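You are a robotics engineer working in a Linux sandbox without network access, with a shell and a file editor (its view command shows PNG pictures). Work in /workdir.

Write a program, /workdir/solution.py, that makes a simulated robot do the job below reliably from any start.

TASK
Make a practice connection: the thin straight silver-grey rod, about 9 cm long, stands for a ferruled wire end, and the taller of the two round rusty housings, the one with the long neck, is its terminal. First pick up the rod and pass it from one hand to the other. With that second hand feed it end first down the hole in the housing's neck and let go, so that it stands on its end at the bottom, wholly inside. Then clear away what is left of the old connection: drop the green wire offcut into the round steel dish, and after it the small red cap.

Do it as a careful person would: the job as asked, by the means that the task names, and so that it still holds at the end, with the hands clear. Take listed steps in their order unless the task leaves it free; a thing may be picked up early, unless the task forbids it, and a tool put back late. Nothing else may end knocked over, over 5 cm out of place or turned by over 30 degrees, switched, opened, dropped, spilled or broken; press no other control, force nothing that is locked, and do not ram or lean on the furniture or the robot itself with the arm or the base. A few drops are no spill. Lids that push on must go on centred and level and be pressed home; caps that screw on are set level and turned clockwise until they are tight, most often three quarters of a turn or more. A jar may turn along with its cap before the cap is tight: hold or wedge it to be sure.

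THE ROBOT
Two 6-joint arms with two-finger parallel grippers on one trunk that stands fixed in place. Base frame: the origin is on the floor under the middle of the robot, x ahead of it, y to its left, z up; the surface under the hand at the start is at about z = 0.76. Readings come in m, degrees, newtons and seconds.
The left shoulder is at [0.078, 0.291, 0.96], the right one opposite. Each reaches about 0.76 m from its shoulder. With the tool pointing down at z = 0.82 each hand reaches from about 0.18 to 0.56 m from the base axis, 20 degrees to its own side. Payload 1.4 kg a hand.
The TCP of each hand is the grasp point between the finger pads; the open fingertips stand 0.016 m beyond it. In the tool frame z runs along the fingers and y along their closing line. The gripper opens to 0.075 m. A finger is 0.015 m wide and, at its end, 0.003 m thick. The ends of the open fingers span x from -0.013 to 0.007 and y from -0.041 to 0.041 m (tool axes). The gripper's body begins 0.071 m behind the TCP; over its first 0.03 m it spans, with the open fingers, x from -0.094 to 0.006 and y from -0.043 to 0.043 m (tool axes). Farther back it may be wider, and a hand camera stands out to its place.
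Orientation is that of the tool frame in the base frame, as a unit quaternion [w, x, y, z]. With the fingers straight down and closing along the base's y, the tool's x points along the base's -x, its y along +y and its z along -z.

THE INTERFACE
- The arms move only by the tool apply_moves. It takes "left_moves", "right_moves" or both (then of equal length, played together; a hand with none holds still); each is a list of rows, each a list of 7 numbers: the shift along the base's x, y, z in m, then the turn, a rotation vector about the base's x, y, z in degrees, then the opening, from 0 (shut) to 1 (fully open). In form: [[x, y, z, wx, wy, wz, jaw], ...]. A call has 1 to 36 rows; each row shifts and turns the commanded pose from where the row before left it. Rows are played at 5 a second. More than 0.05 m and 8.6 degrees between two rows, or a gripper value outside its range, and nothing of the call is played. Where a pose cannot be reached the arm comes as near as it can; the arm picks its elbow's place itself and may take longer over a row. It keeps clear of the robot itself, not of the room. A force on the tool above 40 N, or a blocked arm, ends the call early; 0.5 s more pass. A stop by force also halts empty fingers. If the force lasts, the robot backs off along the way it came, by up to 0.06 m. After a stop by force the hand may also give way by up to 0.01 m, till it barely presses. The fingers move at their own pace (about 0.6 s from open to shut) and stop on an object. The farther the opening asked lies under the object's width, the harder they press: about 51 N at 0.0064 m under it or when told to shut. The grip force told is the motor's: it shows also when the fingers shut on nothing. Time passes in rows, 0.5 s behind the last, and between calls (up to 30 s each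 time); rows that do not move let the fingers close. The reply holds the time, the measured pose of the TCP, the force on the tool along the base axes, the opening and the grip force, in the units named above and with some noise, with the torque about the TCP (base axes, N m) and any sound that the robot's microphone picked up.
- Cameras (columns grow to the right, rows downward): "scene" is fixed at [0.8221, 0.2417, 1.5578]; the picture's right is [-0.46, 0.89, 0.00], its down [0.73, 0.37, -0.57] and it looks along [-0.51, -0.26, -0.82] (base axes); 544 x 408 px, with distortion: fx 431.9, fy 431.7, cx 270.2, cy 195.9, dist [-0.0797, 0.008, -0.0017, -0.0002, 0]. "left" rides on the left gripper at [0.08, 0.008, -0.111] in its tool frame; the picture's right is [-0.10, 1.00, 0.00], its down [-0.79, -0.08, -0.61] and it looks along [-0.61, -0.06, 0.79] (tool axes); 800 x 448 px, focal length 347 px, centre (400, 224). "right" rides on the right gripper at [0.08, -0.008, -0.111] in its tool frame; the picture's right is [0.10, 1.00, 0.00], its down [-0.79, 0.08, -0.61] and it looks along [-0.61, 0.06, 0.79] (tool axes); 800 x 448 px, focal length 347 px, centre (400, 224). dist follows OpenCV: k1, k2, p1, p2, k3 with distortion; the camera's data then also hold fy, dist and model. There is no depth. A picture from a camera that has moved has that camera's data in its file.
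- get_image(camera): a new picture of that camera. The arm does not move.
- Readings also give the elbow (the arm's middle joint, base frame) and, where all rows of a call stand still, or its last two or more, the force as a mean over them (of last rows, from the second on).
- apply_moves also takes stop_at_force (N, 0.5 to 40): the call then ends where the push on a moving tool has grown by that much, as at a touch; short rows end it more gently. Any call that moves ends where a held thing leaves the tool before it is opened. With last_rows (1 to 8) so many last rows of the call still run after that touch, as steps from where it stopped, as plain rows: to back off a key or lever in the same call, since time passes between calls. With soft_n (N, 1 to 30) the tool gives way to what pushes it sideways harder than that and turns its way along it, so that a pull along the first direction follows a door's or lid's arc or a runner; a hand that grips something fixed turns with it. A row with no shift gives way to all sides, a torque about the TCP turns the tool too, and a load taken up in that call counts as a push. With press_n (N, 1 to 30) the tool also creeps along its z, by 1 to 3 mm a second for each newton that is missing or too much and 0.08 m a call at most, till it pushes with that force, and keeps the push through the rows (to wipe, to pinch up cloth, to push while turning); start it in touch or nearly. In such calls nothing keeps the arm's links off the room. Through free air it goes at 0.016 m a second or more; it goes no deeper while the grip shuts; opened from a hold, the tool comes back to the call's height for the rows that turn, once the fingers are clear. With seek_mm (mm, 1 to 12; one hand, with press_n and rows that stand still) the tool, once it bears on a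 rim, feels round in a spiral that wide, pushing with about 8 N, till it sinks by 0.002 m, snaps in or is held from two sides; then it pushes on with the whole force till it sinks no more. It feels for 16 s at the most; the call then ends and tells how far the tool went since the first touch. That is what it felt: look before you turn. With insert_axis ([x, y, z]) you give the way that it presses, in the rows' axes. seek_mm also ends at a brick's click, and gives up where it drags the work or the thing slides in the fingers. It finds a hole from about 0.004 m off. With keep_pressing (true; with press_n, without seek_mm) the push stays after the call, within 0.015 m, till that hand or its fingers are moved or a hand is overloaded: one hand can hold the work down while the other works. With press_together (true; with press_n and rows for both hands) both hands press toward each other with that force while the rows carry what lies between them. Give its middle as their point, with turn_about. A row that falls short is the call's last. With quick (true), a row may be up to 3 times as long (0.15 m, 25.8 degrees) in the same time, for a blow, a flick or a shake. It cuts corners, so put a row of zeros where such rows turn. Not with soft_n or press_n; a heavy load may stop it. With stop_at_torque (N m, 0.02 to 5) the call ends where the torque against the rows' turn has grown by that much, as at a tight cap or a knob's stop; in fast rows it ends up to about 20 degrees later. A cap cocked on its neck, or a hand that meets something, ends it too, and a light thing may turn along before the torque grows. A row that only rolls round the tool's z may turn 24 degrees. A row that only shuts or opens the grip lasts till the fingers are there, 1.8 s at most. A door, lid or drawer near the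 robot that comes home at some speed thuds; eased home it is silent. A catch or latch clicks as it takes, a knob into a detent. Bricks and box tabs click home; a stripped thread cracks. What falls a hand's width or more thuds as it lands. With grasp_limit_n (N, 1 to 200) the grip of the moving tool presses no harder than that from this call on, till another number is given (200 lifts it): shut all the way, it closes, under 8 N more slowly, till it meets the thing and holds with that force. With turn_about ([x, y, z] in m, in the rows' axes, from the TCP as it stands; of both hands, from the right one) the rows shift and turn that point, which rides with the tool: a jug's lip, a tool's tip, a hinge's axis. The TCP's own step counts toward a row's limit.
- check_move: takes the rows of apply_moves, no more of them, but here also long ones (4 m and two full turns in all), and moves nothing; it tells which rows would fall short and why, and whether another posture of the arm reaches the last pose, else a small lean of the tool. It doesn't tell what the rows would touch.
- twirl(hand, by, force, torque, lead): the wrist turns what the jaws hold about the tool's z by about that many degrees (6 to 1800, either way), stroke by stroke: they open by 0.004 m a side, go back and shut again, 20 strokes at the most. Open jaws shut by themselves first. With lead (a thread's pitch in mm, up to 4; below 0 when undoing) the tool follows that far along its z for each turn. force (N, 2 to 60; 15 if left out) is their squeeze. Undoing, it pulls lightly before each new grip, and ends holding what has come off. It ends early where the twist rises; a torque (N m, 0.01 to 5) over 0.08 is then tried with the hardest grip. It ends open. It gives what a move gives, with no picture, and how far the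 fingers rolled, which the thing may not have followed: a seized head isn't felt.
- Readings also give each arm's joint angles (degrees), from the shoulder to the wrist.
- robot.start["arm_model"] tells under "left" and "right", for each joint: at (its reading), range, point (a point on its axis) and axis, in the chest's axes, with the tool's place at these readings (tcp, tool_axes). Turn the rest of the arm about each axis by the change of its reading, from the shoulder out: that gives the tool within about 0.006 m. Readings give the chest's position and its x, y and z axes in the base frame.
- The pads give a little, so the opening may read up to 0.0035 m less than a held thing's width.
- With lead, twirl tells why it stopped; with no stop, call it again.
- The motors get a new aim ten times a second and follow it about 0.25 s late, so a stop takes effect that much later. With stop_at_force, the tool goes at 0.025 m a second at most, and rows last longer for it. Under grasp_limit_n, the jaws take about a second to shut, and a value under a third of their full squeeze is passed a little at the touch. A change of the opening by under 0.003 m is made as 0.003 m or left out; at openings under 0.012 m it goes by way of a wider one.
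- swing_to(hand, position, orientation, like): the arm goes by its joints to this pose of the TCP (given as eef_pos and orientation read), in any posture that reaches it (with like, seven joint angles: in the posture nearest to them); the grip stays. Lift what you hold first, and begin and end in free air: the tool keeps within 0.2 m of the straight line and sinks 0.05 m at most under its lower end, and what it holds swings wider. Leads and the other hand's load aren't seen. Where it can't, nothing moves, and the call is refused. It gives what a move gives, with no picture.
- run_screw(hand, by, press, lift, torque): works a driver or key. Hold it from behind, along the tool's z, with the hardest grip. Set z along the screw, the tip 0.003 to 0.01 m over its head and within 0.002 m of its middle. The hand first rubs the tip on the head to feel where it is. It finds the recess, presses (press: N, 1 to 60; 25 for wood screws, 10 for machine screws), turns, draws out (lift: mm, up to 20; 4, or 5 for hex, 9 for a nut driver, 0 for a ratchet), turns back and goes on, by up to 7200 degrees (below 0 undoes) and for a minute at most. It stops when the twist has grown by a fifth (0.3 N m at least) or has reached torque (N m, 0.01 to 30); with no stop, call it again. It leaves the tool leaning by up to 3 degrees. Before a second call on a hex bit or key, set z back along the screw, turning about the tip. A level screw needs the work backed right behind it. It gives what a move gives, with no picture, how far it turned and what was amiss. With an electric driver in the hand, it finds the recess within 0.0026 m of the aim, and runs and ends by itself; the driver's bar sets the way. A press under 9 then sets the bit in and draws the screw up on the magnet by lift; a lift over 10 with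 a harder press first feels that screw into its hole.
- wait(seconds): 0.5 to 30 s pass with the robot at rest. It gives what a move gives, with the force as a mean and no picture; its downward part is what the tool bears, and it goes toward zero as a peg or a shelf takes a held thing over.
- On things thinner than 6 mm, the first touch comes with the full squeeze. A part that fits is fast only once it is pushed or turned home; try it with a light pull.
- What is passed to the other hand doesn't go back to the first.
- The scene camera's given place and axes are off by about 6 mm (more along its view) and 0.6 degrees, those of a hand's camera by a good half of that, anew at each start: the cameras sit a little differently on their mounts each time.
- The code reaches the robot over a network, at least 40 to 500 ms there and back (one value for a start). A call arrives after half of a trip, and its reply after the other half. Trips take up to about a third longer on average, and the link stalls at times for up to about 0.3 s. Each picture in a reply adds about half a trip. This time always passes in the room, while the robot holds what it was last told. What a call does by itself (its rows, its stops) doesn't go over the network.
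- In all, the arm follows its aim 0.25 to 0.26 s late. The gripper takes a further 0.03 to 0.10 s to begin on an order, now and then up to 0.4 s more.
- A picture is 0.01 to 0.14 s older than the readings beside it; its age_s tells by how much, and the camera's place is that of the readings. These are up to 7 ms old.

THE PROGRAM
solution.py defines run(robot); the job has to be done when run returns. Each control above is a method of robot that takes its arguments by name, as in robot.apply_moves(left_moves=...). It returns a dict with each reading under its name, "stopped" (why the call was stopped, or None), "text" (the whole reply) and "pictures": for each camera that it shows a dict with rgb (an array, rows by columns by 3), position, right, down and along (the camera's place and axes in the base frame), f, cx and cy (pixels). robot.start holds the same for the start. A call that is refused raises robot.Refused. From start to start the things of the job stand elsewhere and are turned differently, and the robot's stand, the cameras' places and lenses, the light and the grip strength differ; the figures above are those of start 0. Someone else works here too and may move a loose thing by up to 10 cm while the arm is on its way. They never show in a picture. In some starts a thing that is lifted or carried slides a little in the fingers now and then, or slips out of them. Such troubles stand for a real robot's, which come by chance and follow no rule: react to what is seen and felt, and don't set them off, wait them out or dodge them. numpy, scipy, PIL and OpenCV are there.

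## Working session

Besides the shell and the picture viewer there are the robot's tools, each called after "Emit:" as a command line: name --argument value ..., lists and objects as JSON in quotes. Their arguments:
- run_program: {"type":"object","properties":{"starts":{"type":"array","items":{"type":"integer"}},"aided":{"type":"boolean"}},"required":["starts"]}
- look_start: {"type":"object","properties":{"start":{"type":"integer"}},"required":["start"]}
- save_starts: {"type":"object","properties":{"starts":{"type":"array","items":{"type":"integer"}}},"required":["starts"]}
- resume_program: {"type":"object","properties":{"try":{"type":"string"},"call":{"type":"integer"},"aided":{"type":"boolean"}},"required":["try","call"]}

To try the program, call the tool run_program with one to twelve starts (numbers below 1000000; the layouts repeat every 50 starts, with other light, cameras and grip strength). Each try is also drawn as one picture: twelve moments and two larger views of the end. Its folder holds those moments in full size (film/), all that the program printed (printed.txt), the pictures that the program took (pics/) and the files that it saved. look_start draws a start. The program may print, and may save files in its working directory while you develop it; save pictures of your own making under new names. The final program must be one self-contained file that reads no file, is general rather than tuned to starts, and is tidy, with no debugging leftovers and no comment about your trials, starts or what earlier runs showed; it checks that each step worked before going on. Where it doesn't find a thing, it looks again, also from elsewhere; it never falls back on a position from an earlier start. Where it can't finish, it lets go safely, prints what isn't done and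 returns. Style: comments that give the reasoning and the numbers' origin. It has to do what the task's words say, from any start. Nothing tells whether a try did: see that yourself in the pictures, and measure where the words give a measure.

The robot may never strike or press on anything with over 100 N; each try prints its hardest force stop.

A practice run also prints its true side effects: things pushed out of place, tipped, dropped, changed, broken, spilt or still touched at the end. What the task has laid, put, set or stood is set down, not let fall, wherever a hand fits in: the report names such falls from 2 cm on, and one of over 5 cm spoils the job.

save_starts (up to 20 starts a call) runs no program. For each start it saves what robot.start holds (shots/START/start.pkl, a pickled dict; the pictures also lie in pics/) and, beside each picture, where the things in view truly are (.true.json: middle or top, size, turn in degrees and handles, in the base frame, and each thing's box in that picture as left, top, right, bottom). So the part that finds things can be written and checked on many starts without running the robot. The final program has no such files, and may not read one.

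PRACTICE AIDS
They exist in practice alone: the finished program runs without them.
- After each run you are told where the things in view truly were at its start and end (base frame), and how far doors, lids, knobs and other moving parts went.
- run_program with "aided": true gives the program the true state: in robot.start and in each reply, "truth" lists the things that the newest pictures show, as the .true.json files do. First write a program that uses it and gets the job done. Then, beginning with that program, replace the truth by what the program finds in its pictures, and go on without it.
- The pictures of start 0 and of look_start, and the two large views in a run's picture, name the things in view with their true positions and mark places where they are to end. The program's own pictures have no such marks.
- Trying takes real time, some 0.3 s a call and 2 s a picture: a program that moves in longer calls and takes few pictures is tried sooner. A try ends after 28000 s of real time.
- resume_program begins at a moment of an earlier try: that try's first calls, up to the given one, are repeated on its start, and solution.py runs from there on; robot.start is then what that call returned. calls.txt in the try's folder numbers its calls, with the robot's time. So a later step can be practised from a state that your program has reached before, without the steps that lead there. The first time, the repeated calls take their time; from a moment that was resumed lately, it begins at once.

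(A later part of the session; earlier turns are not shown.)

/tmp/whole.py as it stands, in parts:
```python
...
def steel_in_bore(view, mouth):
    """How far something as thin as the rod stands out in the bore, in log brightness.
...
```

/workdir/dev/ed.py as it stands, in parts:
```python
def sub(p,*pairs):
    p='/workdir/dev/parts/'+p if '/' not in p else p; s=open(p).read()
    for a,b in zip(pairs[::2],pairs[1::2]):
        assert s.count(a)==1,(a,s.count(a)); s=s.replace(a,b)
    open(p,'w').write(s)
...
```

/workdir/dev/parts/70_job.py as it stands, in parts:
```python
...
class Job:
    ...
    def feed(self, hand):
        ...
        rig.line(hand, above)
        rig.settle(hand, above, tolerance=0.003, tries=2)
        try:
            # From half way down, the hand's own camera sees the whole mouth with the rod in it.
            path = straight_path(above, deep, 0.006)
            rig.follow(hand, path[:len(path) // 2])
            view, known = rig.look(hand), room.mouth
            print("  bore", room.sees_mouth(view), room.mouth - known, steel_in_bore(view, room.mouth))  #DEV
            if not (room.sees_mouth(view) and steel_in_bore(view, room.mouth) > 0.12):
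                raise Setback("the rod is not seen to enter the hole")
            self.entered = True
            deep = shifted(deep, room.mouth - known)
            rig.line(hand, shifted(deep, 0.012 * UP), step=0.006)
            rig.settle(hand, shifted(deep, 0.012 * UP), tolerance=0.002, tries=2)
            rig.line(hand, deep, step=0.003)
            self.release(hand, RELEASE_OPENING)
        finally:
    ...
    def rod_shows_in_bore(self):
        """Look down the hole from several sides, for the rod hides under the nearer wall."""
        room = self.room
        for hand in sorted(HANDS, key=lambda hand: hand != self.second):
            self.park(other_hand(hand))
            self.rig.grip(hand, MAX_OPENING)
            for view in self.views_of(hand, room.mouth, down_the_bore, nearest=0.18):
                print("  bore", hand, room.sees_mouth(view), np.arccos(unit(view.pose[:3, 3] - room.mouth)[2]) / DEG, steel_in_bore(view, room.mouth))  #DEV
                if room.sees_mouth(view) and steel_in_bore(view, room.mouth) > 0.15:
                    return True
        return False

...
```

```bash
cd /workdir && cat dev/parts/60_plan.py; cat dev/build.sh dev/rec.py dev/ed.py
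```

```text
# ---------------------------------------------------------------- planning

# How each thing is found and taken: the fingertips' height over the bench, how much deeper
# the soft arm is sent so that they surely get there, and the squeeze in N.
Kind = namedtuple("Kind", "name find least_seen radius tip_height press force")
ROD = Kind("rod", find_rod, 0.04, ROD_RADIUS, 0, 0.008, 200)
WIRE = Kind("green wire", find_wire, 0.035, WIRE_RADIUS, 0, 0.008, 20)
CAP = Kind("red cap", find_cap, 0.022, CAP_RADIUS, 0.004, 0, 6)
# A way to take a thing, with the points of the thing as they will lie in the tool.
Grasp = namedtuple("Grasp", "cost hand pose opening load")

# The hand's camera, and the middle of what it sees past the fingers (tool axes).
CAMERA, SIGHT = np.array([0.08, 0, -0.111]), np.array([-np.sin(17 * DEG), 0, np.cos(17 * DEG)])
# The height from which the hand goes straight down on a thing.
HOVER = 0.04
# The jaws' openings for going round the rod's end, and for letting go inside the neck.
TAKING_OPENING, RELEASE_OPENING = 0.026, 0.009
# So much of the rod lies between the second hand's pads; the rest can go down the hole.
OVERLAP = 0.016


def other_hand(hand):
    return HANDS[hand == "left"]


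def crowding(gap, least, wanted):
    """The cost of having less room than wanted; under the least it is ruled out."""
    return np.where(gap < least, np.inf, 4 * np.maximum(1 - gap / wanted, 0) ** 2)


def cheapest(cost, more):
    """The lowest total and its index, where more(indices) gives costs that are slow to work out."""
    order = np.argsort(cost)[:min(np.isfinite(cost).sum(), 9000)]
    best = np.inf, 0
    for first in range(0, len(order), 150):
        batch = order[first:first + 150]
        if cost[batch[0]] >= best[0]:
            break
        total = cost[batch] + more(batch)
        best = min(best, (total.min(), batch[total.argmin()]))
    return best


def rod_frame(end, far_end):
    """A frame at one end of a rod that lies between the pads, with z along it (tool axes)."""
    way = far_end - end
    return make_pose(turn([0, np.arctan2(way[0], way[2]), 0]), end)


def rod_in_second_hand(angle):
    """The rod's points where it leaves the pads by their front corner, at an angle to the fingers."""
    way = np.array([np.sin(angle), 0, np.cos(angle)])
    return np.array([0.0045, 0, 0.0155]) + np.outer(np.linspace(0, ROD_LENGTH, 17) - OVERLAP, way)


def longer_end_last(rods):
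    """The rods' points, in tool axes, from the end nearer the pads to the one that sticks out."""
    reach = np.linalg.norm(rods[..., [0, -1], :] - PINCH, axis=-1)
    return np.where((reach[..., 0] > reach[..., 1])[..., None, None], rods[..., ::-1, :], rods)


def from_above(sights):
    return 8 * (1 + sights[:, 2])


def down_the_bore(sights):
    """Steep enough to reach the rod, 3 cm down, and slanted enough to have the wall behind it."""
    return ((np.arccos(-sights[:, 2]) - 13 * DEG) / (4 * DEG)) ** 2


def cost_for_passing(rods):
    """About 5 cm should stick out, best on the camera's side, and not back toward the hand."""
    x, _, z = (longer_end_last(rods)[:, -1] - PINCH).T
    return ((np.hypot(x, z) - 0.053) / 0.012) ** 2 + (np.minimum(z, 0) / 0.012) ** 2 + 0.5 * (x < 0)


def cost_for_feeding(rods):
    """Nearly all of it should stick out, ahead of the fingers and on the camera's side."""
    x, _, z = (longer_end_last(rods)[:, -1] - PINCH).T
    return np.where((x > 0) & (z > 0.3 * x), ((np.hypot(x, z) - 0.075) / 0.006) ** 2, np.inf)


def cost_for_carrying(things):
    """A thing held by its middle does not tip."""
    return np.sum((things[:, things.shape[1] // 2] - PINCH) ** 2, -1) / 0.018 ** 2


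class Planner:
    """Picks poses out of grids of candidates, by how well they are reached and how free they are."""

    def __init__(self, rig, room):
        self.rig, self.room = rig, room
        # What each hand holds, as balls in its axes.
        self.load = {hand: np.zeros((0, 4)) for hand in HANDS}

    def balls(self, hand):
        return np.vstack([hand_balls(self.rig.gap(hand)), self.load[hand]])

    def as_obstacle(self, hand):
        """A hand with its load and its forearm, as balls in the room."""
        balls, tool, arm = self.balls(hand), self.rig.tool(hand), self.rig.arms[hand]
        elbow, forearm_end = to_base(arm.stance, arm.chain(arm.reach(tool)[0])[1][2:4])
        return np.vstack([np.column_stack([to_base(tool, balls[:, :3]), balls[:, 3]]),
                          as_balls(np.linspace(elbow, forearm_end, 6), 0.045)])

    def strain(self, hand, poses):
        """The cost of nearing the joints' limits, and a little for reaching out or rolling far."""
        q, margin = self.rig.arms[hand].reach(poses)
        cost = crowding(margin, 2 * DEG, 14 * DEG) + 0.3 * q[..., 1] ** 2 + 0.1 * q[..., 5] ** 2
        for dead_end in self.rig.dead_ends[hand]:
            cost += 10 * np.exp(-np.sum((q - dead_end) ** 2, -1) / (20 * DEG) ** 2)
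        return cost

    def access(self, hand, place):
        """The cost of having the fingertips at a place."""
        out, tilt = place - self.rig.arms[hand].base, degrees(0, 50, 10)
        poses = pose_with(tool_axes(np.arctan2(out[1], out[0]), tilt), PINCH, place)
        return np.min(self.strain(hand, poses) + (tilt / (25 * DEG)) ** 2)

    def free_air(self, poses, balls, others=()):
        """The clearance from the things, the other balls and the bench."""
        return np.minimum(self.room.clearance(poses, balls, others), lowest(poses, balls) - BENCH_Z)

    def route(self, hand, goal):
        """A path that keeps 3 cm clear, or as much as its ends allow, by the least detour."""
        start, balls, others = self.rig.tool(hand), self.balls(hand), self.as_obstacle(other_hand(hand))
        ends = np.array([start, goal])
        at_ends = self.free_air(ends, balls, others)
        # First swinging out to the hand's own side, lifting at the shoulder and folding the
        # elbow; where none of these will do, any way round.
        out, lift, fold = grid(degrees(0, 30, 15), DEG * np.array([0, 3, 6, 10, 15, 22, 30]), degrees(0, 20, 10))
        usual = np.pad(np.column_stack([-out, -lift - fold, fold]), ((0, 0), (0, 3)))
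        unusual = np.random.default_rng(0).normal(size=(300, 6)) * DEG * np.array([12, 15, 20, 25, 20, 25])
        best = -np.inf, None
        for detour in [*usual[np.argsort(out + lift + fold)], *unusual[np.argsort(abs(unusual).sum(1))]]:
            path = self.rig.joint_path(hand, start, goal, detour)
            if self.rig.arms[hand].reach(path)[1].min() < min(0, *self.rig.arms[hand].reach(ends)[1]) - 0.5 * DEG:
                continue
            away = np.linalg.norm(path[:, None, :3, 3] - ends[:, :3, 3], axis=-1)
            needed = np.minimum((at_ends - 0.2 * abs(at_ends) + 0.2 * away).min(1), 0.03)
            spare = (self.free_air(path, balls, others) - needed).min()
            if spare >= 0:
                return path
            if spare > best[0]:
                best = spare, path
        if best[0] < -0.015:
            raise Setback(f"the {hand} hand finds no free way")
        return best[1]

    def vantage(self, hand, target, sight_cost, nearest, like, tried):
        """A pose from which the hand's camera sees a point; sight_cost rates the line of sight.

        The arm stands much as in the pose like, and looks otherwise than from the places tried.
        """
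        heading, tilt, side, aside, distance = grid(
            degrees(-165, 180, 15), degrees(-30, 100, 10), degrees(-45, 45, 15),
            degrees(-24, 24, 12), (nearest, nearest + 0.05))
        axes, arm = tool_axes(heading, tilt, side), self.rig.arms[hand]
        # The picture is wide, so the point need not be in its middle column.
        ways = unit(SIGHT + np.outer(np.tan(aside), [0, 1, 0]))
        poses = pose_with(axes, CAMERA + distance[:, None] * ways, target)
        eyes = to_base(poses, [CAMERA])[:, 0]
        sights = unit(target - eyes)
        cost = self.strain(hand, poses) + sight_cost(sights) + 8 * (distance - nearest) + 6 * aside ** 2
        cost += 0.4 * np.sum((arm.reach(poses)[0] - arm.reach(like)[0]) ** 2, -1)
        # Unless it shows the bench, the picture cannot be registered.
        cost += 4 * np.maximum(sights[:, 2] + 0.6, 0)
        for eye in tried:
            cost += 6 * np.exp(-np.sum((sights - unit(target - eye)) ** 2, -1) / (20 * DEG) ** 2)
        balls, others = self.balls(hand), self.as_obstacle(other_hand(hand))

        def room_to_look(i):
            # The line of sight has to be free too, but needs less room than the hand.
            line = eyes[i, None] + np.arange(0.05, nearest - 0.04, 0.015)[:, None] * sights[i, None]
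            return crowding(np.minimum(self.free_air(poses[i], balls, others),
                                       self.room.distance(line, others).min(1) + 0.01), 0.015, 0.04)

        total, i = cheapest(cost, room_to_look)
        if not np.isfinite(total):
            raise Setback(f"the {hand} hand finds no place to look from")
        return poses[i]

    def grasp(self, hand, kind, points, grip_cost):
        """The best way to take a thing off the bench; grip_cost rates its place in the fingers."""
        grasps = []
        # Pads that meet a thin thing askew turn it as they close, and need a wider opening.
        for askew in degrees(0, 50, 10) if len(points) > 1 else (0,):
            if len(points) > 1:
                index, flip, sign, tilt, side = grid(np.arange(1, 16), (0, np.pi), (-1, 1),
                                                     degrees(-30, 42, 3), degrees(-3, 3, 3))
                way = points[np.minimum(index + 2, 16)] - points[np.maximum(index - 2, 0)]
                heading = np.arctan2(way[:, 1], way[:, 0]) + flip + sign * askew
            else:
                index, sign, heading, tilt, side = grid((0,), (1,), degrees(-170, 180, 10),
                                                        degrees(-24, 42, 3), degrees(-3, 3, 3))
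            opening = (2 * kind.radius + 0.018 * np.sin(askew)) / np.cos(askew) + 0.02
            poses = pose_with(tool_axes(heading, tilt, side), PINCH, points[index])
            poses[:, 2, 3] += BENCH_Z + kind.tip_height - lowest(poses, hand_balls(2 * kind.radius))
            spots = points[index][:, None]
            turned = spots + (points - spots) @ turn(np.outer(-sign * askew, UP))
            loads = (turned - poses[:, None, :3, 3]) @ poses[:, :3, :3]
            cost = (self.strain(hand, poses) + self.strain(hand, shifted(poses, HOVER * UP)) / 2
                    + grip_cost(loads) + (tilt / (25 * DEG)) ** 2 + (side / (3 * DEG)) ** 2
                    + (askew / (25 * DEG)) ** 2)
            balls = hand_balls(opening)
            total, i = cheapest(cost, lambda i: crowding(self.room.clearance(poses[i], balls), 0.003, 0.02))
            grasps.append(Grasp(total, hand, poses[i], opening, loads[i]))
        return min(grasps, key=lambda grasp: grasp.cost)

    def meeting(self, giver, wanted):
        """Where the giver should hold the rod so that the other hand can take it as wanted."""
        taker, rod = other_hand(giver), self.load[giver][:, :3]
        from_giver = np.linalg.inv(rod_frame(rod[-1], rod[0]))
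        from_taker = np.linalg.inv(rod_frame(wanted[0], wanted[-1]))
        rolls = make_pose(turn(np.outer(degrees(0, 345, 15), UP)), np.zeros(3))
        places = np.column_stack(grid(np.arange(0.34, 0.5, 0.035), np.arange(-0.15, 0.16, 0.05), (0.83, 0.87, 0.92)))
        # Should the rod slip, it had best fall a short way, on open bench that the taker reaches.
        below = places * [1, 1, 0] + BENCH_Z * UP
        open_bench = np.minimum(self.room.distance(below), (below[:, 0] - BENCH_EDGE) / 2)
        place_cost = (8 * (places[:, 2] - 0.83) + 3 * np.maximum(1 - open_bench / 0.08, 0) ** 2
                      + 12 * np.maximum(np.linalg.norm((below - self.rig.arms[taker].base)[:, :2], axis=1) - 0.42, 0))
        place, azimuth, slope = grid(np.arange(len(places)), degrees(0, 330, 30), degrees(90, 165, 15))
        frames = make_pose(tool_axes(azimuth, np.pi - slope), places[place])[:, None] @ rolls
        poses = {giver: frames @ from_giver, taker: frames @ from_taker}
        # The calibration holds best with the fingers pointing down.
        costs = {hand: self.strain(hand, poses[hand]) + 1.5 * (1 + poses[hand][..., 2, 2]) ** 2 for hand in HANDS}
        balls = {giver: hand_balls(TAKING_OPENING), taker: hand_balls(TAKING_OPENING)}
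        apart = self._apart(from_giver, rolls @ from_taker)
        between = apart[(np.arange(len(rolls)) - np.arange(len(rolls))[:, None]) % len(rolls)]
        cost = (place_cost[place, None, None] + costs[giver][..., None] + costs[taker][:, None] + between)

        def room_for_both(indices):
            n, i, j = np.unravel_index(indices, cost.shape)
            return crowding(np.minimum(self.free_air(poses[giver][n, i], self.balls(giver)),
                                       self.free_air(poses[taker][n, j], balls[taker])), 0.015, 0.04)

        total, index = cheapest(cost.ravel(), room_for_both)
        n, i, j = np.unravel_index(index, cost.shape)
        return total, poses[giver][n, i]

    @staticmethod
    def _apart(pose, poses):
        """The cost of two hands' nearness; the fingers may come closer than the bodies."""
        balls = hand_balls(TAKING_OPENING)
        radii = np.where(balls[:, 3] > 0, balls[:, 3] + 0.01, 0)
        gaps = np.linalg.norm(to_base(poses, balls[:, :3])[:, :, None] - to_base(pose, balls[:, :3]), axis=-1)
        return crowding((gaps - radii - radii[:, None]).min((1, 2)), 0.008, 0.025)

    def taking(self, taker, wanted):
        """The pose in which a hand's pads lie round the end of the rod that the other holds."""
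        rod, holder = self.load[other_hand(taker)][:, :3], self.rig.tool(other_hand(taker))
        roll, swing = grid(degrees(0, 355, 5), degrees(-6, 6, 3))
        poses = (holder @ rod_frame(rod[-1], rod[0]) @ make_pose(turn(np.outer(roll, UP)), np.zeros(3))
                 @ make_pose(turn(np.outer(swing, [0, 1, 0])), np.zeros(3))
                 @ np.linalg.inv(rod_frame(wanted[0], wanted[-1])))
        cost = (self.strain(taker, poses) + self._apart(holder, poses) + (swing / (6 * DEG)) ** 2
                + 1.5 * (1 + poses[:, 2, 2]) ** 2
                + crowding(self.free_air(poses, hand_balls(TAKING_OPENING)), 0.012, 0.04))
        return cost.min(), poses[cost.argmin()]

    def insertion(self, hand, rod):
        """Cost and poses for the rod's tip just over the hole, and for the rod as deep as it goes."""
        mouth, way = self.room.mouth, rod[-1] - rod[0]
        out = mouth - self.rig.arms[hand].base
        heading, lean, ahead, depth = grid(np.arctan2(out[1], out[0]) + degrees(-30, 30, 15), degrees(-9, 9, 3),
                                           np.arange(-0.006, 0.0141, 0.002), np.arange(-0.02, 0.025, 0.002))
        tilt = np.arctan2(way[0], way[2]) + lean
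        shift = np.column_stack([ahead * np.cos(heading), ahead * np.sin(heading), -depth])
        deep = pose_with(tool_axes(heading, tilt), PINCH, mouth + shift)
        # Higher up the wrist runs out of bend; a rod that leans a little goes in just as well.
        extra = degrees(0, 20, 5)
        above = pose_with(tool_axes(heading[:, None], tilt[:, None] + extra), rod[-1], mouth + 0.015 * UP)
        above_cost = self.strain(hand, above) / 2 + ((lean[:, None] + extra) / (20 * DEG)) ** 2
        above = above[np.arange(len(above)), above_cost.argmin(1)]
        fall = to_base(deep, rod[-1:])[:, 0, 2] - BENCH_Z
        cost = (np.where(fall < 0.046, 200 * fall, np.inf) + self.strain(hand, deep) + above_cost.min(1)
                + (lean / (8 * DEG)) ** 2)
        balls = np.vstack([hand_balls(RELEASE_OPENING), as_balls(rod, ROD_RADIUS)])
        bodies = balls[balls[:, 3] > 0.01]
        total, i = cheapest(cost, lambda i: crowding(self.room.clearance(deep[i], balls), 0.004, 0.009)
                            + crowding(self.free_air(deep[i], bodies), 0.005, 0.02))
        return total, above[i], deep[i]

    def lowering(self, hand, places, opening, avoid):
        """Cost and pose for the load's lowest point at one of the places, away from some points."""
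        load = self.load[hand]
        place, heading, tilt = grid(np.arange(len(places)), degrees(-160, 180, 20), degrees(-30, 50, 10))
        poses = pose_with(tool_axes(heading, tilt), load[:, :3].mean(0), places[place])
        poses[:, 2, 3] += places[place, 2] - lowest(poses, load)
        rise = np.maximum(places[place, 2] - lowest(poses, hand_balls(opening)), 0)
        poses[:, 2, 3] += rise
        points = to_base(poses, load[:, :3])
        cost = (self.strain(hand, poses) + self.strain(hand, shifted(poses, HOVER * UP)) / 2
                + 100 * (points[..., 2].max(1) - places[place, 2]) + (tilt / (30 * DEG)) ** 2
                + 30 * np.linalg.norm(places[place] - places.mean(0), axis=1))
        if len(avoid):
            gaps = np.linalg.norm((points[:, :, None] - avoid)[..., :2], axis=-1) - 2 * load[:, 3:]
            cost += 2 * crowding(gaps.min((1, 2)), -np.inf, 0.022)
        balls = np.vstack([hand_balls(opening), load])
        total, i = cheapest(cost, lambda i: crowding(self.room.clearance(poses[i], balls), 0.0, 0.004))
        return total, poses[i]
#!/bin/bash
# build.sh [experiment.py] : dev build with recorder; "final" : clean build
cd /workdir
if [ "$1" = final ]; then cat dev/parts/*.py > solution.py; else cat dev/parts/*.py $1 dev/rec.py > solution.py; fi
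python3 -m py_compile solution.py && wc -l solution.py


# ======== dev only
import pickle, traceback, time
np.set_printoptions(linewidth=200, suppress=True, precision=4)
VIEWS = []; CALLS = []; RIGS = []; LOG = []
_print = print
def print(*a):
    m = ' '.join(map(str, a)); LOG.append('[%d v%d] ' % (len(CALLS), len(VIEWS)) + m)
    if not m.startswith(' '): _print(m[:150])
_vinit = View.__init__
def _vi(self, *a, **k):
    _vinit(self, *a, **k); self.tag = ' < '.join(f.name for f in reversed(traceback.extract_stack()[-7:-1]) if f.name not in ('picture', 'look', 'run', '_run', '<module>')); self.call = len(CALLS)
    self.truth = CALLS[-1][2].get('truth') if CALLS else None; self.tools = {h: RIGS[0].tool(h) for h in HANDS} if RIGS else None; VIEWS.append(self)
View.__init__ = _vi
_rinit = Rig.__init__
def _ri(self, *a, **k):
    _rinit(self, *a, **k); RIGS.append(self)
Rig.__init__ = _ri
class Rec:
    def __init__(s, r): s._r = r; s.start = r.start; s.Refused = r.Refused
    def __getattr__(s, n):
        def f(**k):
            try: o = getattr(s._r, n)(**k)
            except s.Refused as e: print('   [refused', len(CALLS), n, e, ']'); raise
            CALLS.append((n, k, {a: b for a, b in o.items() if a != 'pictures'}))
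            if o.get('stopped'): print('   [stopped', len(CALLS), n, o['stopped'], ']')
            for key in o:
                if 'sound' in key or 'short' in key or 'heard' in key: print('   [note', len(CALLS), key, o[key], ']')
            return o
        return f
def truth(name):
    for c in reversed(CALLS):
        for t in c[2].get('truth') or []:
            if name in t['name']: return t
_run = run
def run(robot):
    t0 = time.time()
    try: _run(Rec(robot))
    finally:
        out = []; open('trace.txt', 'w').write('\n'.join(LOG) + '\n')
        for v in VIEWS:
            d = {k: x for k, x in v.__dict__.items() if k not in ('rgb', 'bare', 'reading')}
            d['png'] = cv2.imencode('.png', v.rgb)[1]
            if v.reading is not None: d['rd'] = {k: x for k, x in v.reading.__dict__.items() if k != 'arm'}
            out.append(d)
        st = {k: x for k, x in robot.start.items() if k != 'pictures'}
        sv = RIGS[0].survey if RIGS else None
        pickle.dump(dict(views=out, calls=CALLS, start=st, x=sv and sv.x, tips=sv and {h: t[2] for h, t in sv.fingertips.items()}, extra=globals().get('EXTRA')), open('log.pkl', 'wb'))
        print('[real s', round(time.time() - t0), 'pictures', len(VIEWS), ']')
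def _trace(cls, name, show):
    f = getattr(cls, name)
    def g(self, *a, **k):
        r = f(self, *a, **k)
        try: m = show(self, r, *a, **k)
        except Exception as e: m = 'trace failed %r' % e
        if m: LOG.append('[%d t%.0f v%d] %s: %s' % (len(CALLS), RIGS[0].state['time'], len(VIEWS), name, m))
        return r
    setattr(cls, name, g)
def _d(h, pose):
    e = Rotation.from_matrix(pose[:3, :3] @ turn([0, np.pi, 0])).as_euler('ZXY') / DEG
    return f"p{pose[:3,3].round(3)} h{e[0]:.0f} s{e[1]:.0f} t{-e[2]:.0f} m{RIGS[0].arms[h].reach(pose)[1]/DEG:.0f}"
def _mm(v): return (np.asarray(v) * 1e3).round(1)
_trace(Rig, 'grip', lambda s, r, h, o, f=200: o < 0.012 and f"{h} to {o:.3f} f{f}: gap {s.gap(h)} force {s.state[h+'_grip_force']} z {lowest(s.tool(h), hand_balls(s.gap(h)))-BENCH_Z:.4f}")
_trace(Rig, "settle", lambda s, r, h, *a, **k: np.linalg.norm(r) > 0.0025 and f"{h} miss {_mm(r)} F {s.state[h+'_ft_force']}")
_trace(Job, 'inspect', lambda s, r, h, p: f"{h} root {_mm(s.plan.load[h][0,:3])} tip {_mm(s.plan.load[h][-1,:3])} gap {s.rig.gap(h)}" + (f" err {_mm(to_base(s.rig.tool(h), s.plan.load[h][8,:3]) - truth('rod')['centre'])}" if truth('rod') else ""))
_trace(Job, 'pick', lambda s, r, k, *a: f"{k.name} {r} {_d(r, s.rig.tool(r))} root {_mm(s.plan.load[r][0,:3])} tip {_mm(s.plan.load[r][-1,:3])} gap {s.rig.gap(r)}")
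_trace(Job, 'hand_over', lambda s, r, h: f"root {_mm(s.plan.load[s.second][0,:3])} tip {_mm(s.plan.load[s.second][-1,:3])} gap {s.rig.gap(s.second)}")
_trace(Planner, 'meeting', lambda s, r, h, w: f"{r[0]:.1f} {_d(h, r[1])} wanted {_mm(w[0])} {_mm(w[-1])}")
_trace(Planner, 'taking', lambda s, r, h, w: f"{r[0]:.1f} {_d(h, r[1])}")
_trace(Planner, 'lowering', lambda s, r, h, *a: f"{r[0]:.1f} {_d(h, r[1])}")
def sub(p,*pairs):
    p='/workdir/dev/parts/'+p if '/' not in p else p; s=open(p).read()
    for a,b in zip(pairs[::2],pairs[1::2]):
        assert s.count(a)==1,(a,s.count(a)); s=s.replace(a,b)
    open(p,'w').write(s)
def between(p,a,b,new):
    p='/workdir/dev/parts/'+p if '/' not in p else p; s=open(p).read()
    i=s.index(a); j=s.index(b,i) if b else len(s); open(p,'w').write(s[:i]+new+s[j:])
```

```bash
cd /workdir && cat dev/parts/20_survey.py
```

```text
# ---------------------------------------------------------------- pictures

def blur(image, sigma):
    return cv2.GaussianBlur(image, (0, 0), sigma)


def blur_within(image, mask, sigma):
    return blur(image * mask, sigma) / (blur(mask, sigma) + 1e-6)


class Patch:
    """A rectangle at height z in a frame, sampled in rows along x and columns along y."""

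    def __init__(self, box, z, step, frame=np.eye(4)):
        self.step, self.frame, self.corner = step, frame, np.array([box[0], box[2], z])
        shape = round((box[1] - box[0]) / step), round((box[3] - box[2]) / step)
        self.points = self.place(np.moveaxis(np.indices(shape), 0, -1)).astype(np.float32)

    def place(self, cells):
        cells = np.asarray(cells, float)
        local = self.corner + self.step * np.concatenate([cells, 0 * cells[..., :1]], -1)
        return to_base(self.frame, local)


def around(point, reach):
    return point[0] - reach, point[0] + reach, point[1] - reach, point[1] + reach


class View:
    """One picture with its lens and the best estimate of where it was taken."""

    def __init__(self, camera, picture, reading=None):
        self.camera, self.reading = camera, reading
        self.rgb = np.asarray(picture["rgb"])
        self.focal = np.array([picture["f"], picture.get("fy", picture["f"])], np.float32)
        # Array indices count from the middle of the first pixel.
        self.centre = np.array([picture["cx"], picture["cy"]], np.float32) - 0.5
        self.radial = [float(k) for k in picture.get("dist", (0, 0))[:2]]
        axes = np.column_stack([picture["right"], picture["down"], picture["along"]])
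        self.given = make_pose(Rotation.from_matrix(axes).as_matrix(), picture["position"])
        self.pose = self.given
        self.tool = None
        self.bench_colour = None

    def project(self, points):
        """Pixels of points; what is behind the camera lands far outside the picture."""
        points = np.asarray(points)
        local = to_local(self.pose.astype(points.dtype), points)
        xy = local[..., :2] / np.maximum(local[..., 2:], 1e-4)
        r2 = np.minimum(np.sum(xy ** 2, -1, keepdims=True), 2)
        return xy * (1 + self.radial[0] * r2 + self.radial[1] * r2 ** 2) * self.focal + self.centre

    def rays(self, pixels):
        bent = (np.asarray(pixels, float) - self.centre) / self.focal
        xy = bent
        for _ in range(5):
            r2 = np.sum(xy ** 2, -1, keepdims=True)
            xy = bent / (1 + self.radial[0] * r2 + self.radial[1] * r2 ** 2)
        return unit(np.concatenate([xy, np.ones_like(r2)], -1) @ self.pose[:3, :3].T)

    def on_level(self, pixels, z):
        rays, eye = self.rays(pixels), self.pose[:3, 3]
        return eye + rays * ((z - eye[2]) / np.minimum(rays[..., 2:], -1e-6))

    def sample(self, image, points):
        """The values of an image of this view at a 2-D array of points; 0 outside it."""
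        pixels = np.clip(self.project(points), -9, 9999).astype(np.float32)
        return cv2.remap(image, pixels, None, cv2.INTER_LINEAR)

    def shows(self, points):
        return self.sample(np.ones(self.rgb.shape[:2], np.float32), points) > 0.99

    def coarseness(self, points):
        """The length on a level surface that one pixel covers, along the line of sight."""
        sight = points - self.pose[:3, 3].astype(np.float32)
        return np.sum(sight ** 2, -1) / np.maximum(-sight[..., 2], 1e-4) / self.focal[0]

    def colours(self, sigma=0.0):
        """Log brightness, redness (r over g) and blueness (b over g), less the bench's own.

        Measured against the bench, they do not depend on exposure or colour cast.
        """
        rgb = self.rgb.astype(np.float32)
        r, g, b = cv2.split(np.log((blur(rgb, sigma) if sigma else rgb) + 4))
        values = cv2.merge([(r + g + b) / 3, r - g, b - g])
        return values if self.bench_colour is None else values - self.bench_colour

    def learn_bench_colour(self):
        """The bench is the one large light and warm surface in the middle of the room."""
        points = Patch(BENCH, BENCH_Z, 0.005).points[20:]
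        values = self.sample(self.colours(1.0), points).reshape(-1, 3)
        warm = values[(values[:, 0] > 4.2) & (values[:, 1] - values[:, 2] > 0.12)]
        if len(warm) < 50:
            warm = values[values[:, 0] > 0] if np.any(values[:, 0] > 0) else np.array([[5, .15, -.2]])
        self.bench_colour = np.median(warm, axis=0).astype(np.float32)

    def bare_bench(self):
        """1 where the picture has the bench's colours, in light or soft shade."""
        light, red, blue = cv2.split(self.colours(1.2))
        bare = (light > -0.55) & (abs(red) < 0.16) & (blue > -0.35) & (blue - red < 0.24)
        bare &= self.rgb.min(-1) < 235
        return cv2.erode(bare.astype(np.uint8), np.ones((7, 7)), borderValue=0).astype(np.float32)


# ---------------------------------------------------------------- self-calibration

class Survey:
    """Finds where the cameras and fingers truly are, from the mottling of the bench.

    The readings are off by degrees, but mostly through constant joint offsets, sag and
    play. Spots of the bench that are matched between pictures must meet in its plane;
    a bundle adjustment picks the arm errors, camera mounts and a small slack for each
    picture that make them do so.
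    """

    # Expected value and spread of an arm's errors. By joint, in degrees: offset, sag per
    # N m and play; then the tilt of its base about x and y, and its shift.
    ARM_MEAN = np.append(DEG * np.array([0, .25, -.85, 0, 0, 0, 0, .03, .17, .2, .5, 0,
                                         -.14, 0, 0, .06, .19, .08, 0, -1]), [0, 0, -.003])
    ARM_SPREAD = np.append(DEG * np.array([.6, .3, .5, 2.5, 1.5, 2.5, .01, .03, .06, .12, .15, .25,
                                           .03, .01, .01, .06, .06, .08, .25, .25]), [.003, .002, .001])
    SLACK = DEG * np.array([0.06, 0.05, 0.05, 0.1, 0.12, 0.1])
    # The base's turn and shift for a unit of each error. The readings hold fairly well at
    # the fingertips, so an offset of the fourth joint comes with a shift by its lever.
    STANCE = np.zeros((6, 23))
    STANCE[[0, 1, 3, 4, 5], 18:], STANCE[3, 3] = np.eye(5), 0.26
    # A mount's turn and shift in camera axes; the interface gives these sizes.
    HAND_MOUNT = np.array([0.005, 0.005, 0.005, 0.002, 0.002, 0.004])
    SCENE_MOUNT = np.array([0.01, 0.01, 0.01, 0.005, 0.005, 0.009])
    # Where these sit among the unknowns; six slacks for each picture follow them.
    ARM = {"left": slice(0, 23), "right": slice(23, 46)}
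    MOUNT = {"left": slice(46, 52), "right": slice(52, 58), "scene": slice(58, 64)}

    def __init__(self, arms):
        self.arms, self.views = arms, []
        self.mean = np.concatenate([self.ARM_MEAN, self.ARM_MEAN, np.zeros(18)])
        self.spread = np.concatenate([self.ARM_SPREAD, self.ARM_SPREAD,
                                      self.HAND_MOUNT, self.HAND_MOUNT, self.SCENE_MOUNT])
        self.x = self.mean.copy()
        self.matches = []       # (view, other view, rays in the one, rays in the other)
        self.fingertips = {}    # hand: (a view of it, points in the tool, their pixels)
        self.latest = {}        # hand: its last view
        self.cells = Patch(BENCH, BENCH_Z, 0.01).points
        self._set_arms()

    def add(self, view):
        view.learn_bench_colour()
        view.slack = slice(len(self.x), len(self.x) + 6)
        view.index = len(self.views)
        self.views.append(view)
        self.x, self.mean = np.append(self.x, np.zeros(6)), np.append(self.mean, np.zeros(6))
        self.spread = np.append(self.spread, self.SLACK)
        self.latest[view.camera] = view
        self._place(view)
        view.bare = view.bare_bench().astype(np.uint8)

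    def calibrate(self):
        """Register all pictures so far, from a wide search to a narrow one."""
        for step, radius, scale in ((0.002, 24, 0.006), (0.002, 7, 0.0015), (0.001, 5, 0.0005)):
            patch = Patch(BENCH, BENCH_Z, step)
            maps = {view: self._texture(view, patch) for view in self.views}
            self.matches = []
            for view in self.views:
                for other in self._partners(view, self.views[:view.index], 6):
                    self._match(view, other, patch, maps[view], maps[other], radius)
            self._adjust(scale, 10)

    def register(self, view):
        """Place a new picture; after calibration it is known to a few millimetres already."""
        self.add(view)
        seen = self.cells[self._cover(view) > 0]
        if len(seen) < 30:
            return
        low, high = seen.min(0) - 0.01, seen.max(0) + 0.01
        patch = Patch((low[0], high[0], low[1], high[1]), BENCH_Z, 0.001)
        own = self._texture(view, patch)
        for other in self._partners(view, self.views[:-1], 4):
            self._match(view, other, patch, own, self._texture(other, patch), 9)
        self._adjust(0.0005, 5)

    def joint_errors(self, hand, reading):
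        """True joint angles less the read ones; the last picture's slack fades with distance."""
        errors = reading.causes @ self.x[self.ARM[hand]][:18]
        last = self.latest.get(hand)
        if last is not None:
            errors += self.x[last.slack] * np.exp(-np.sum((reading.q - last.reading.q) ** 2) / 0.5)
        return errors

    def _set_arms(self):
        for hand, arm in self.arms.items():
            errors = self.x[self.ARM[hand]]
            tilt, shift = turn(self.STANCE[:3] @ errors), self.STANCE[3:] @ errors
            arm.zero_errors, arm.stance = errors[:6], make_pose(tilt, arm.base + shift - tilt @ arm.base)

    def _place(self, view):
        """Set the view's pose; return its twist (turn, shift) for a change of each unknown."""
        mount = self.x[self.MOUNT[view.camera]]
        mount = make_pose(turn(mount[:3]), mount[3:])
        slope = np.zeros((6, len(self.x)))
        view.pose = view.given @ mount
        if view.reading is not None:
            reading, arm, own = view.reading, self.arms[view.camera], self.ARM[view.camera]
            errors = reading.causes @ self.x[own][:18] + self.x[view.slack]
            tool, points, spins = arm.chain(reading.q + errors)
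            view.tool = arm.stance @ tool @ reading.as_read
            view.pose = view.tool @ np.linalg.inv(reading.tool) @ view.pose
            eye = view.pose[:3, 3]
            slope[:, view.slack] = np.hstack([spins, np.cross(spins, eye - points)]).T
            slope[:, own] = self.STANCE + np.pad(slope[:, view.slack] @ reading.causes, ((0, 0), (0, 5)))
            slope[3:, own] += np.cross(self.STANCE[:3].T, eye - arm.base).T
        slope[:, self.MOUNT[view.camera]] = np.kron(np.eye(2), view.pose[:3, :3])
        return slope

    def _cover(self, view, points=None):
        """1 where the view shows bare bench finely enough to make out the mottling."""
        points = self.cells if points is None else points
        limit = 0.004 if view.reading is None else 0.003
        return (view.sample(view.bare, points) * (view.coarseness(points) < limit)).astype(np.float32)

    def _partners(self, view, others, count):
        """Pictures that share much bench with this one and were taken from elsewhere."""
        own = self._cover(view)

        def worth(other):
            apart = np.linalg.norm(other.pose[:3, 3] - view.pose[:3, 3])
            return np.sum(own * self._cover(other)) * min(1.0, 0.2 + apart / 0.15)

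        return sorted(others, key=worth, reverse=True)[:count]

    def _texture(self, view, patch):
        """The bench from above, band-passed to its mottling of about 5 to 30 mm."""
        mask = self._cover(view, patch.points)
        light = view.sample(view.colours(0.7)[..., 0], patch.points)
        fine, broad = (blur_within(light, mask, size / patch.step) for size in (0.0015, 0.007))
        return (fine - broad) * mask, mask

    def _match(self, view, other, patch, own, theirs, radius):
        """Correlate 44 mm squares of two textures, up to radius cells apart."""
        half = round(0.022 / patch.step)
        size = (2 * half + 1,) * 2
        usable = (cv2.blur(own[1], size) > 0.85) & (cv2.blur(theirs[1], size) > 0.75)
        padded = np.pad(theirs[0], radius)
        pairs = []
        for i, j in zip(*grid(*(np.arange(half, n - half, half) for n in usable.shape))):
            if not usable[i, j]:
                continue
            window = padded[i - half:i + half + 2 * radius + 1, j - half:j + half + 2 * radius + 1]
            square = own[0][i - half:i + half + 1, j - half:j + half + 1]
            score = cv2.matchTemplate(window, square, cv2.TM_CCOEFF_NORMED)
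            peak = peak_of(score)
            if peak is not None and score.max() > 0.55:
                pairs.append([(i, j), peak + (i - radius, j - radius)])
        if len(pairs) >= 4:
            spots = patch.place(pairs)
            self.matches.append((view, other, to_local(view.pose, spots[:, 0]),
                                 to_local(other.pose, spots[:, 1])))

    @staticmethod
    def _hit(view, rays):
        """Where camera rays meet the bench, and how that moves with the camera's twist."""
        rays = rays @ view.pose[:3, :3].T
        sight = rays * (BENCH_Z - view.pose[2, 3]) / rays[:, 2:]
        slide = np.tile(np.eye(3)[:2], (len(rays), 1, 1))
        slide[:, :, 2] = -rays[:, :2] / rays[:, 2:]
        return (view.pose[:3, 3] + sight)[:, :2], np.concatenate(
            [np.cross(sight[:, None], slide), slide], -1)

    def _adjust(self, scale, rounds):
        """Gauss-Newton with weights that narrow down to scale, so false matches drop out."""
        for remaining in reversed(range(rounds)):
            slopes = np.vstack([self._place(view) for view in self.views])
            hessian, gradient = np.zeros((len(slopes),) * 2), np.zeros(len(slopes))
            width = scale * (1 + 7 * (remaining / rounds) ** 2)
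            for view, other, rays, other_rays in self.matches:
                (spots, slope), (others, other_slope) = self._hit(view, rays), self._hit(other, other_rays)
                miss = spots - others
                # Neighbouring squares overlap and share errors, so each counts a fifth.
                weight = 0.2 / (scale * (1 + np.sum(miss ** 2, -1) / width ** 2)) ** 2
                slope = np.concatenate([slope, -other_slope], -1).reshape(-1, 12)
                weighted = slope.T * np.repeat(weight, 2)
                rows = np.concatenate([6 * v.index + np.arange(6) for v in (view, other)])
                hessian[np.ix_(rows, rows)] += weighted @ slope
                gradient[rows] += weighted @ miss.ravel()
            hessian = slopes.T @ hessian @ slopes + np.diag(self.spread ** -2.0)
            gradient = slopes.T @ gradient + (self.x - self.mean) / self.spread ** 2
            for hand, (view, points, pixels) in self.fingertips.items():
                local = to_local(view.pose, to_base(view.tool, points))
                slide = np.tile(np.eye(3)[:2], (len(local), 1, 1))
                slide[:, :, 2] = -local[:, :2] / local[:, 2:]
                # Scaled so that half a pixel is one standard error.
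                slide *= 2 * view.focal[0] / local[:, 2, None, None]
                slope = -np.concatenate([np.cross(local[:, None], slide), slide], -1).reshape(-1, 6)
                miss = 2 * (view.project(to_base(view.tool, points)) - pixels).ravel()
                hessian[self.MOUNT[hand], self.MOUNT[hand]] += slope.T @ slope
                gradient[self.MOUNT[hand]] += slope.T @ miss
            self.x = self.x - np.linalg.solve(hessian, gradient)
            self._set_arms()
        for view in self.views:
            self._place(view)


def peak_of(score):
    """The highest cell to a fraction of a cell, or None where it lies on the border."""
    i, j = np.unravel_index(score.argmax(), score.shape)
    if not (0 < i < score.shape[0] - 1 and 0 < j < score.shape[1] - 1):
        return None
    return np.array([index + 0.5 * (a - c) / min(a - 2 * b + c, -1e-9) for index, (a, b, c)
                     in ((i, score[i - 1:i + 2, j]), (j, score[i, j - 1:j + 2]))])
```

```bash
cd /workdir/dev && python3 - <<'E'
from ed import *
sub('70_job.py','steel_in_bore(view, room.mouth) > 0.12','steel_in_bore(view, room.mouth) > 0.7','steel_in_bore(view, room.mouth) > 0.15','steel_in_bore(view, room.mouth) > 0.45')
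E
./build.sh
```

```text
1781 solution.py
```

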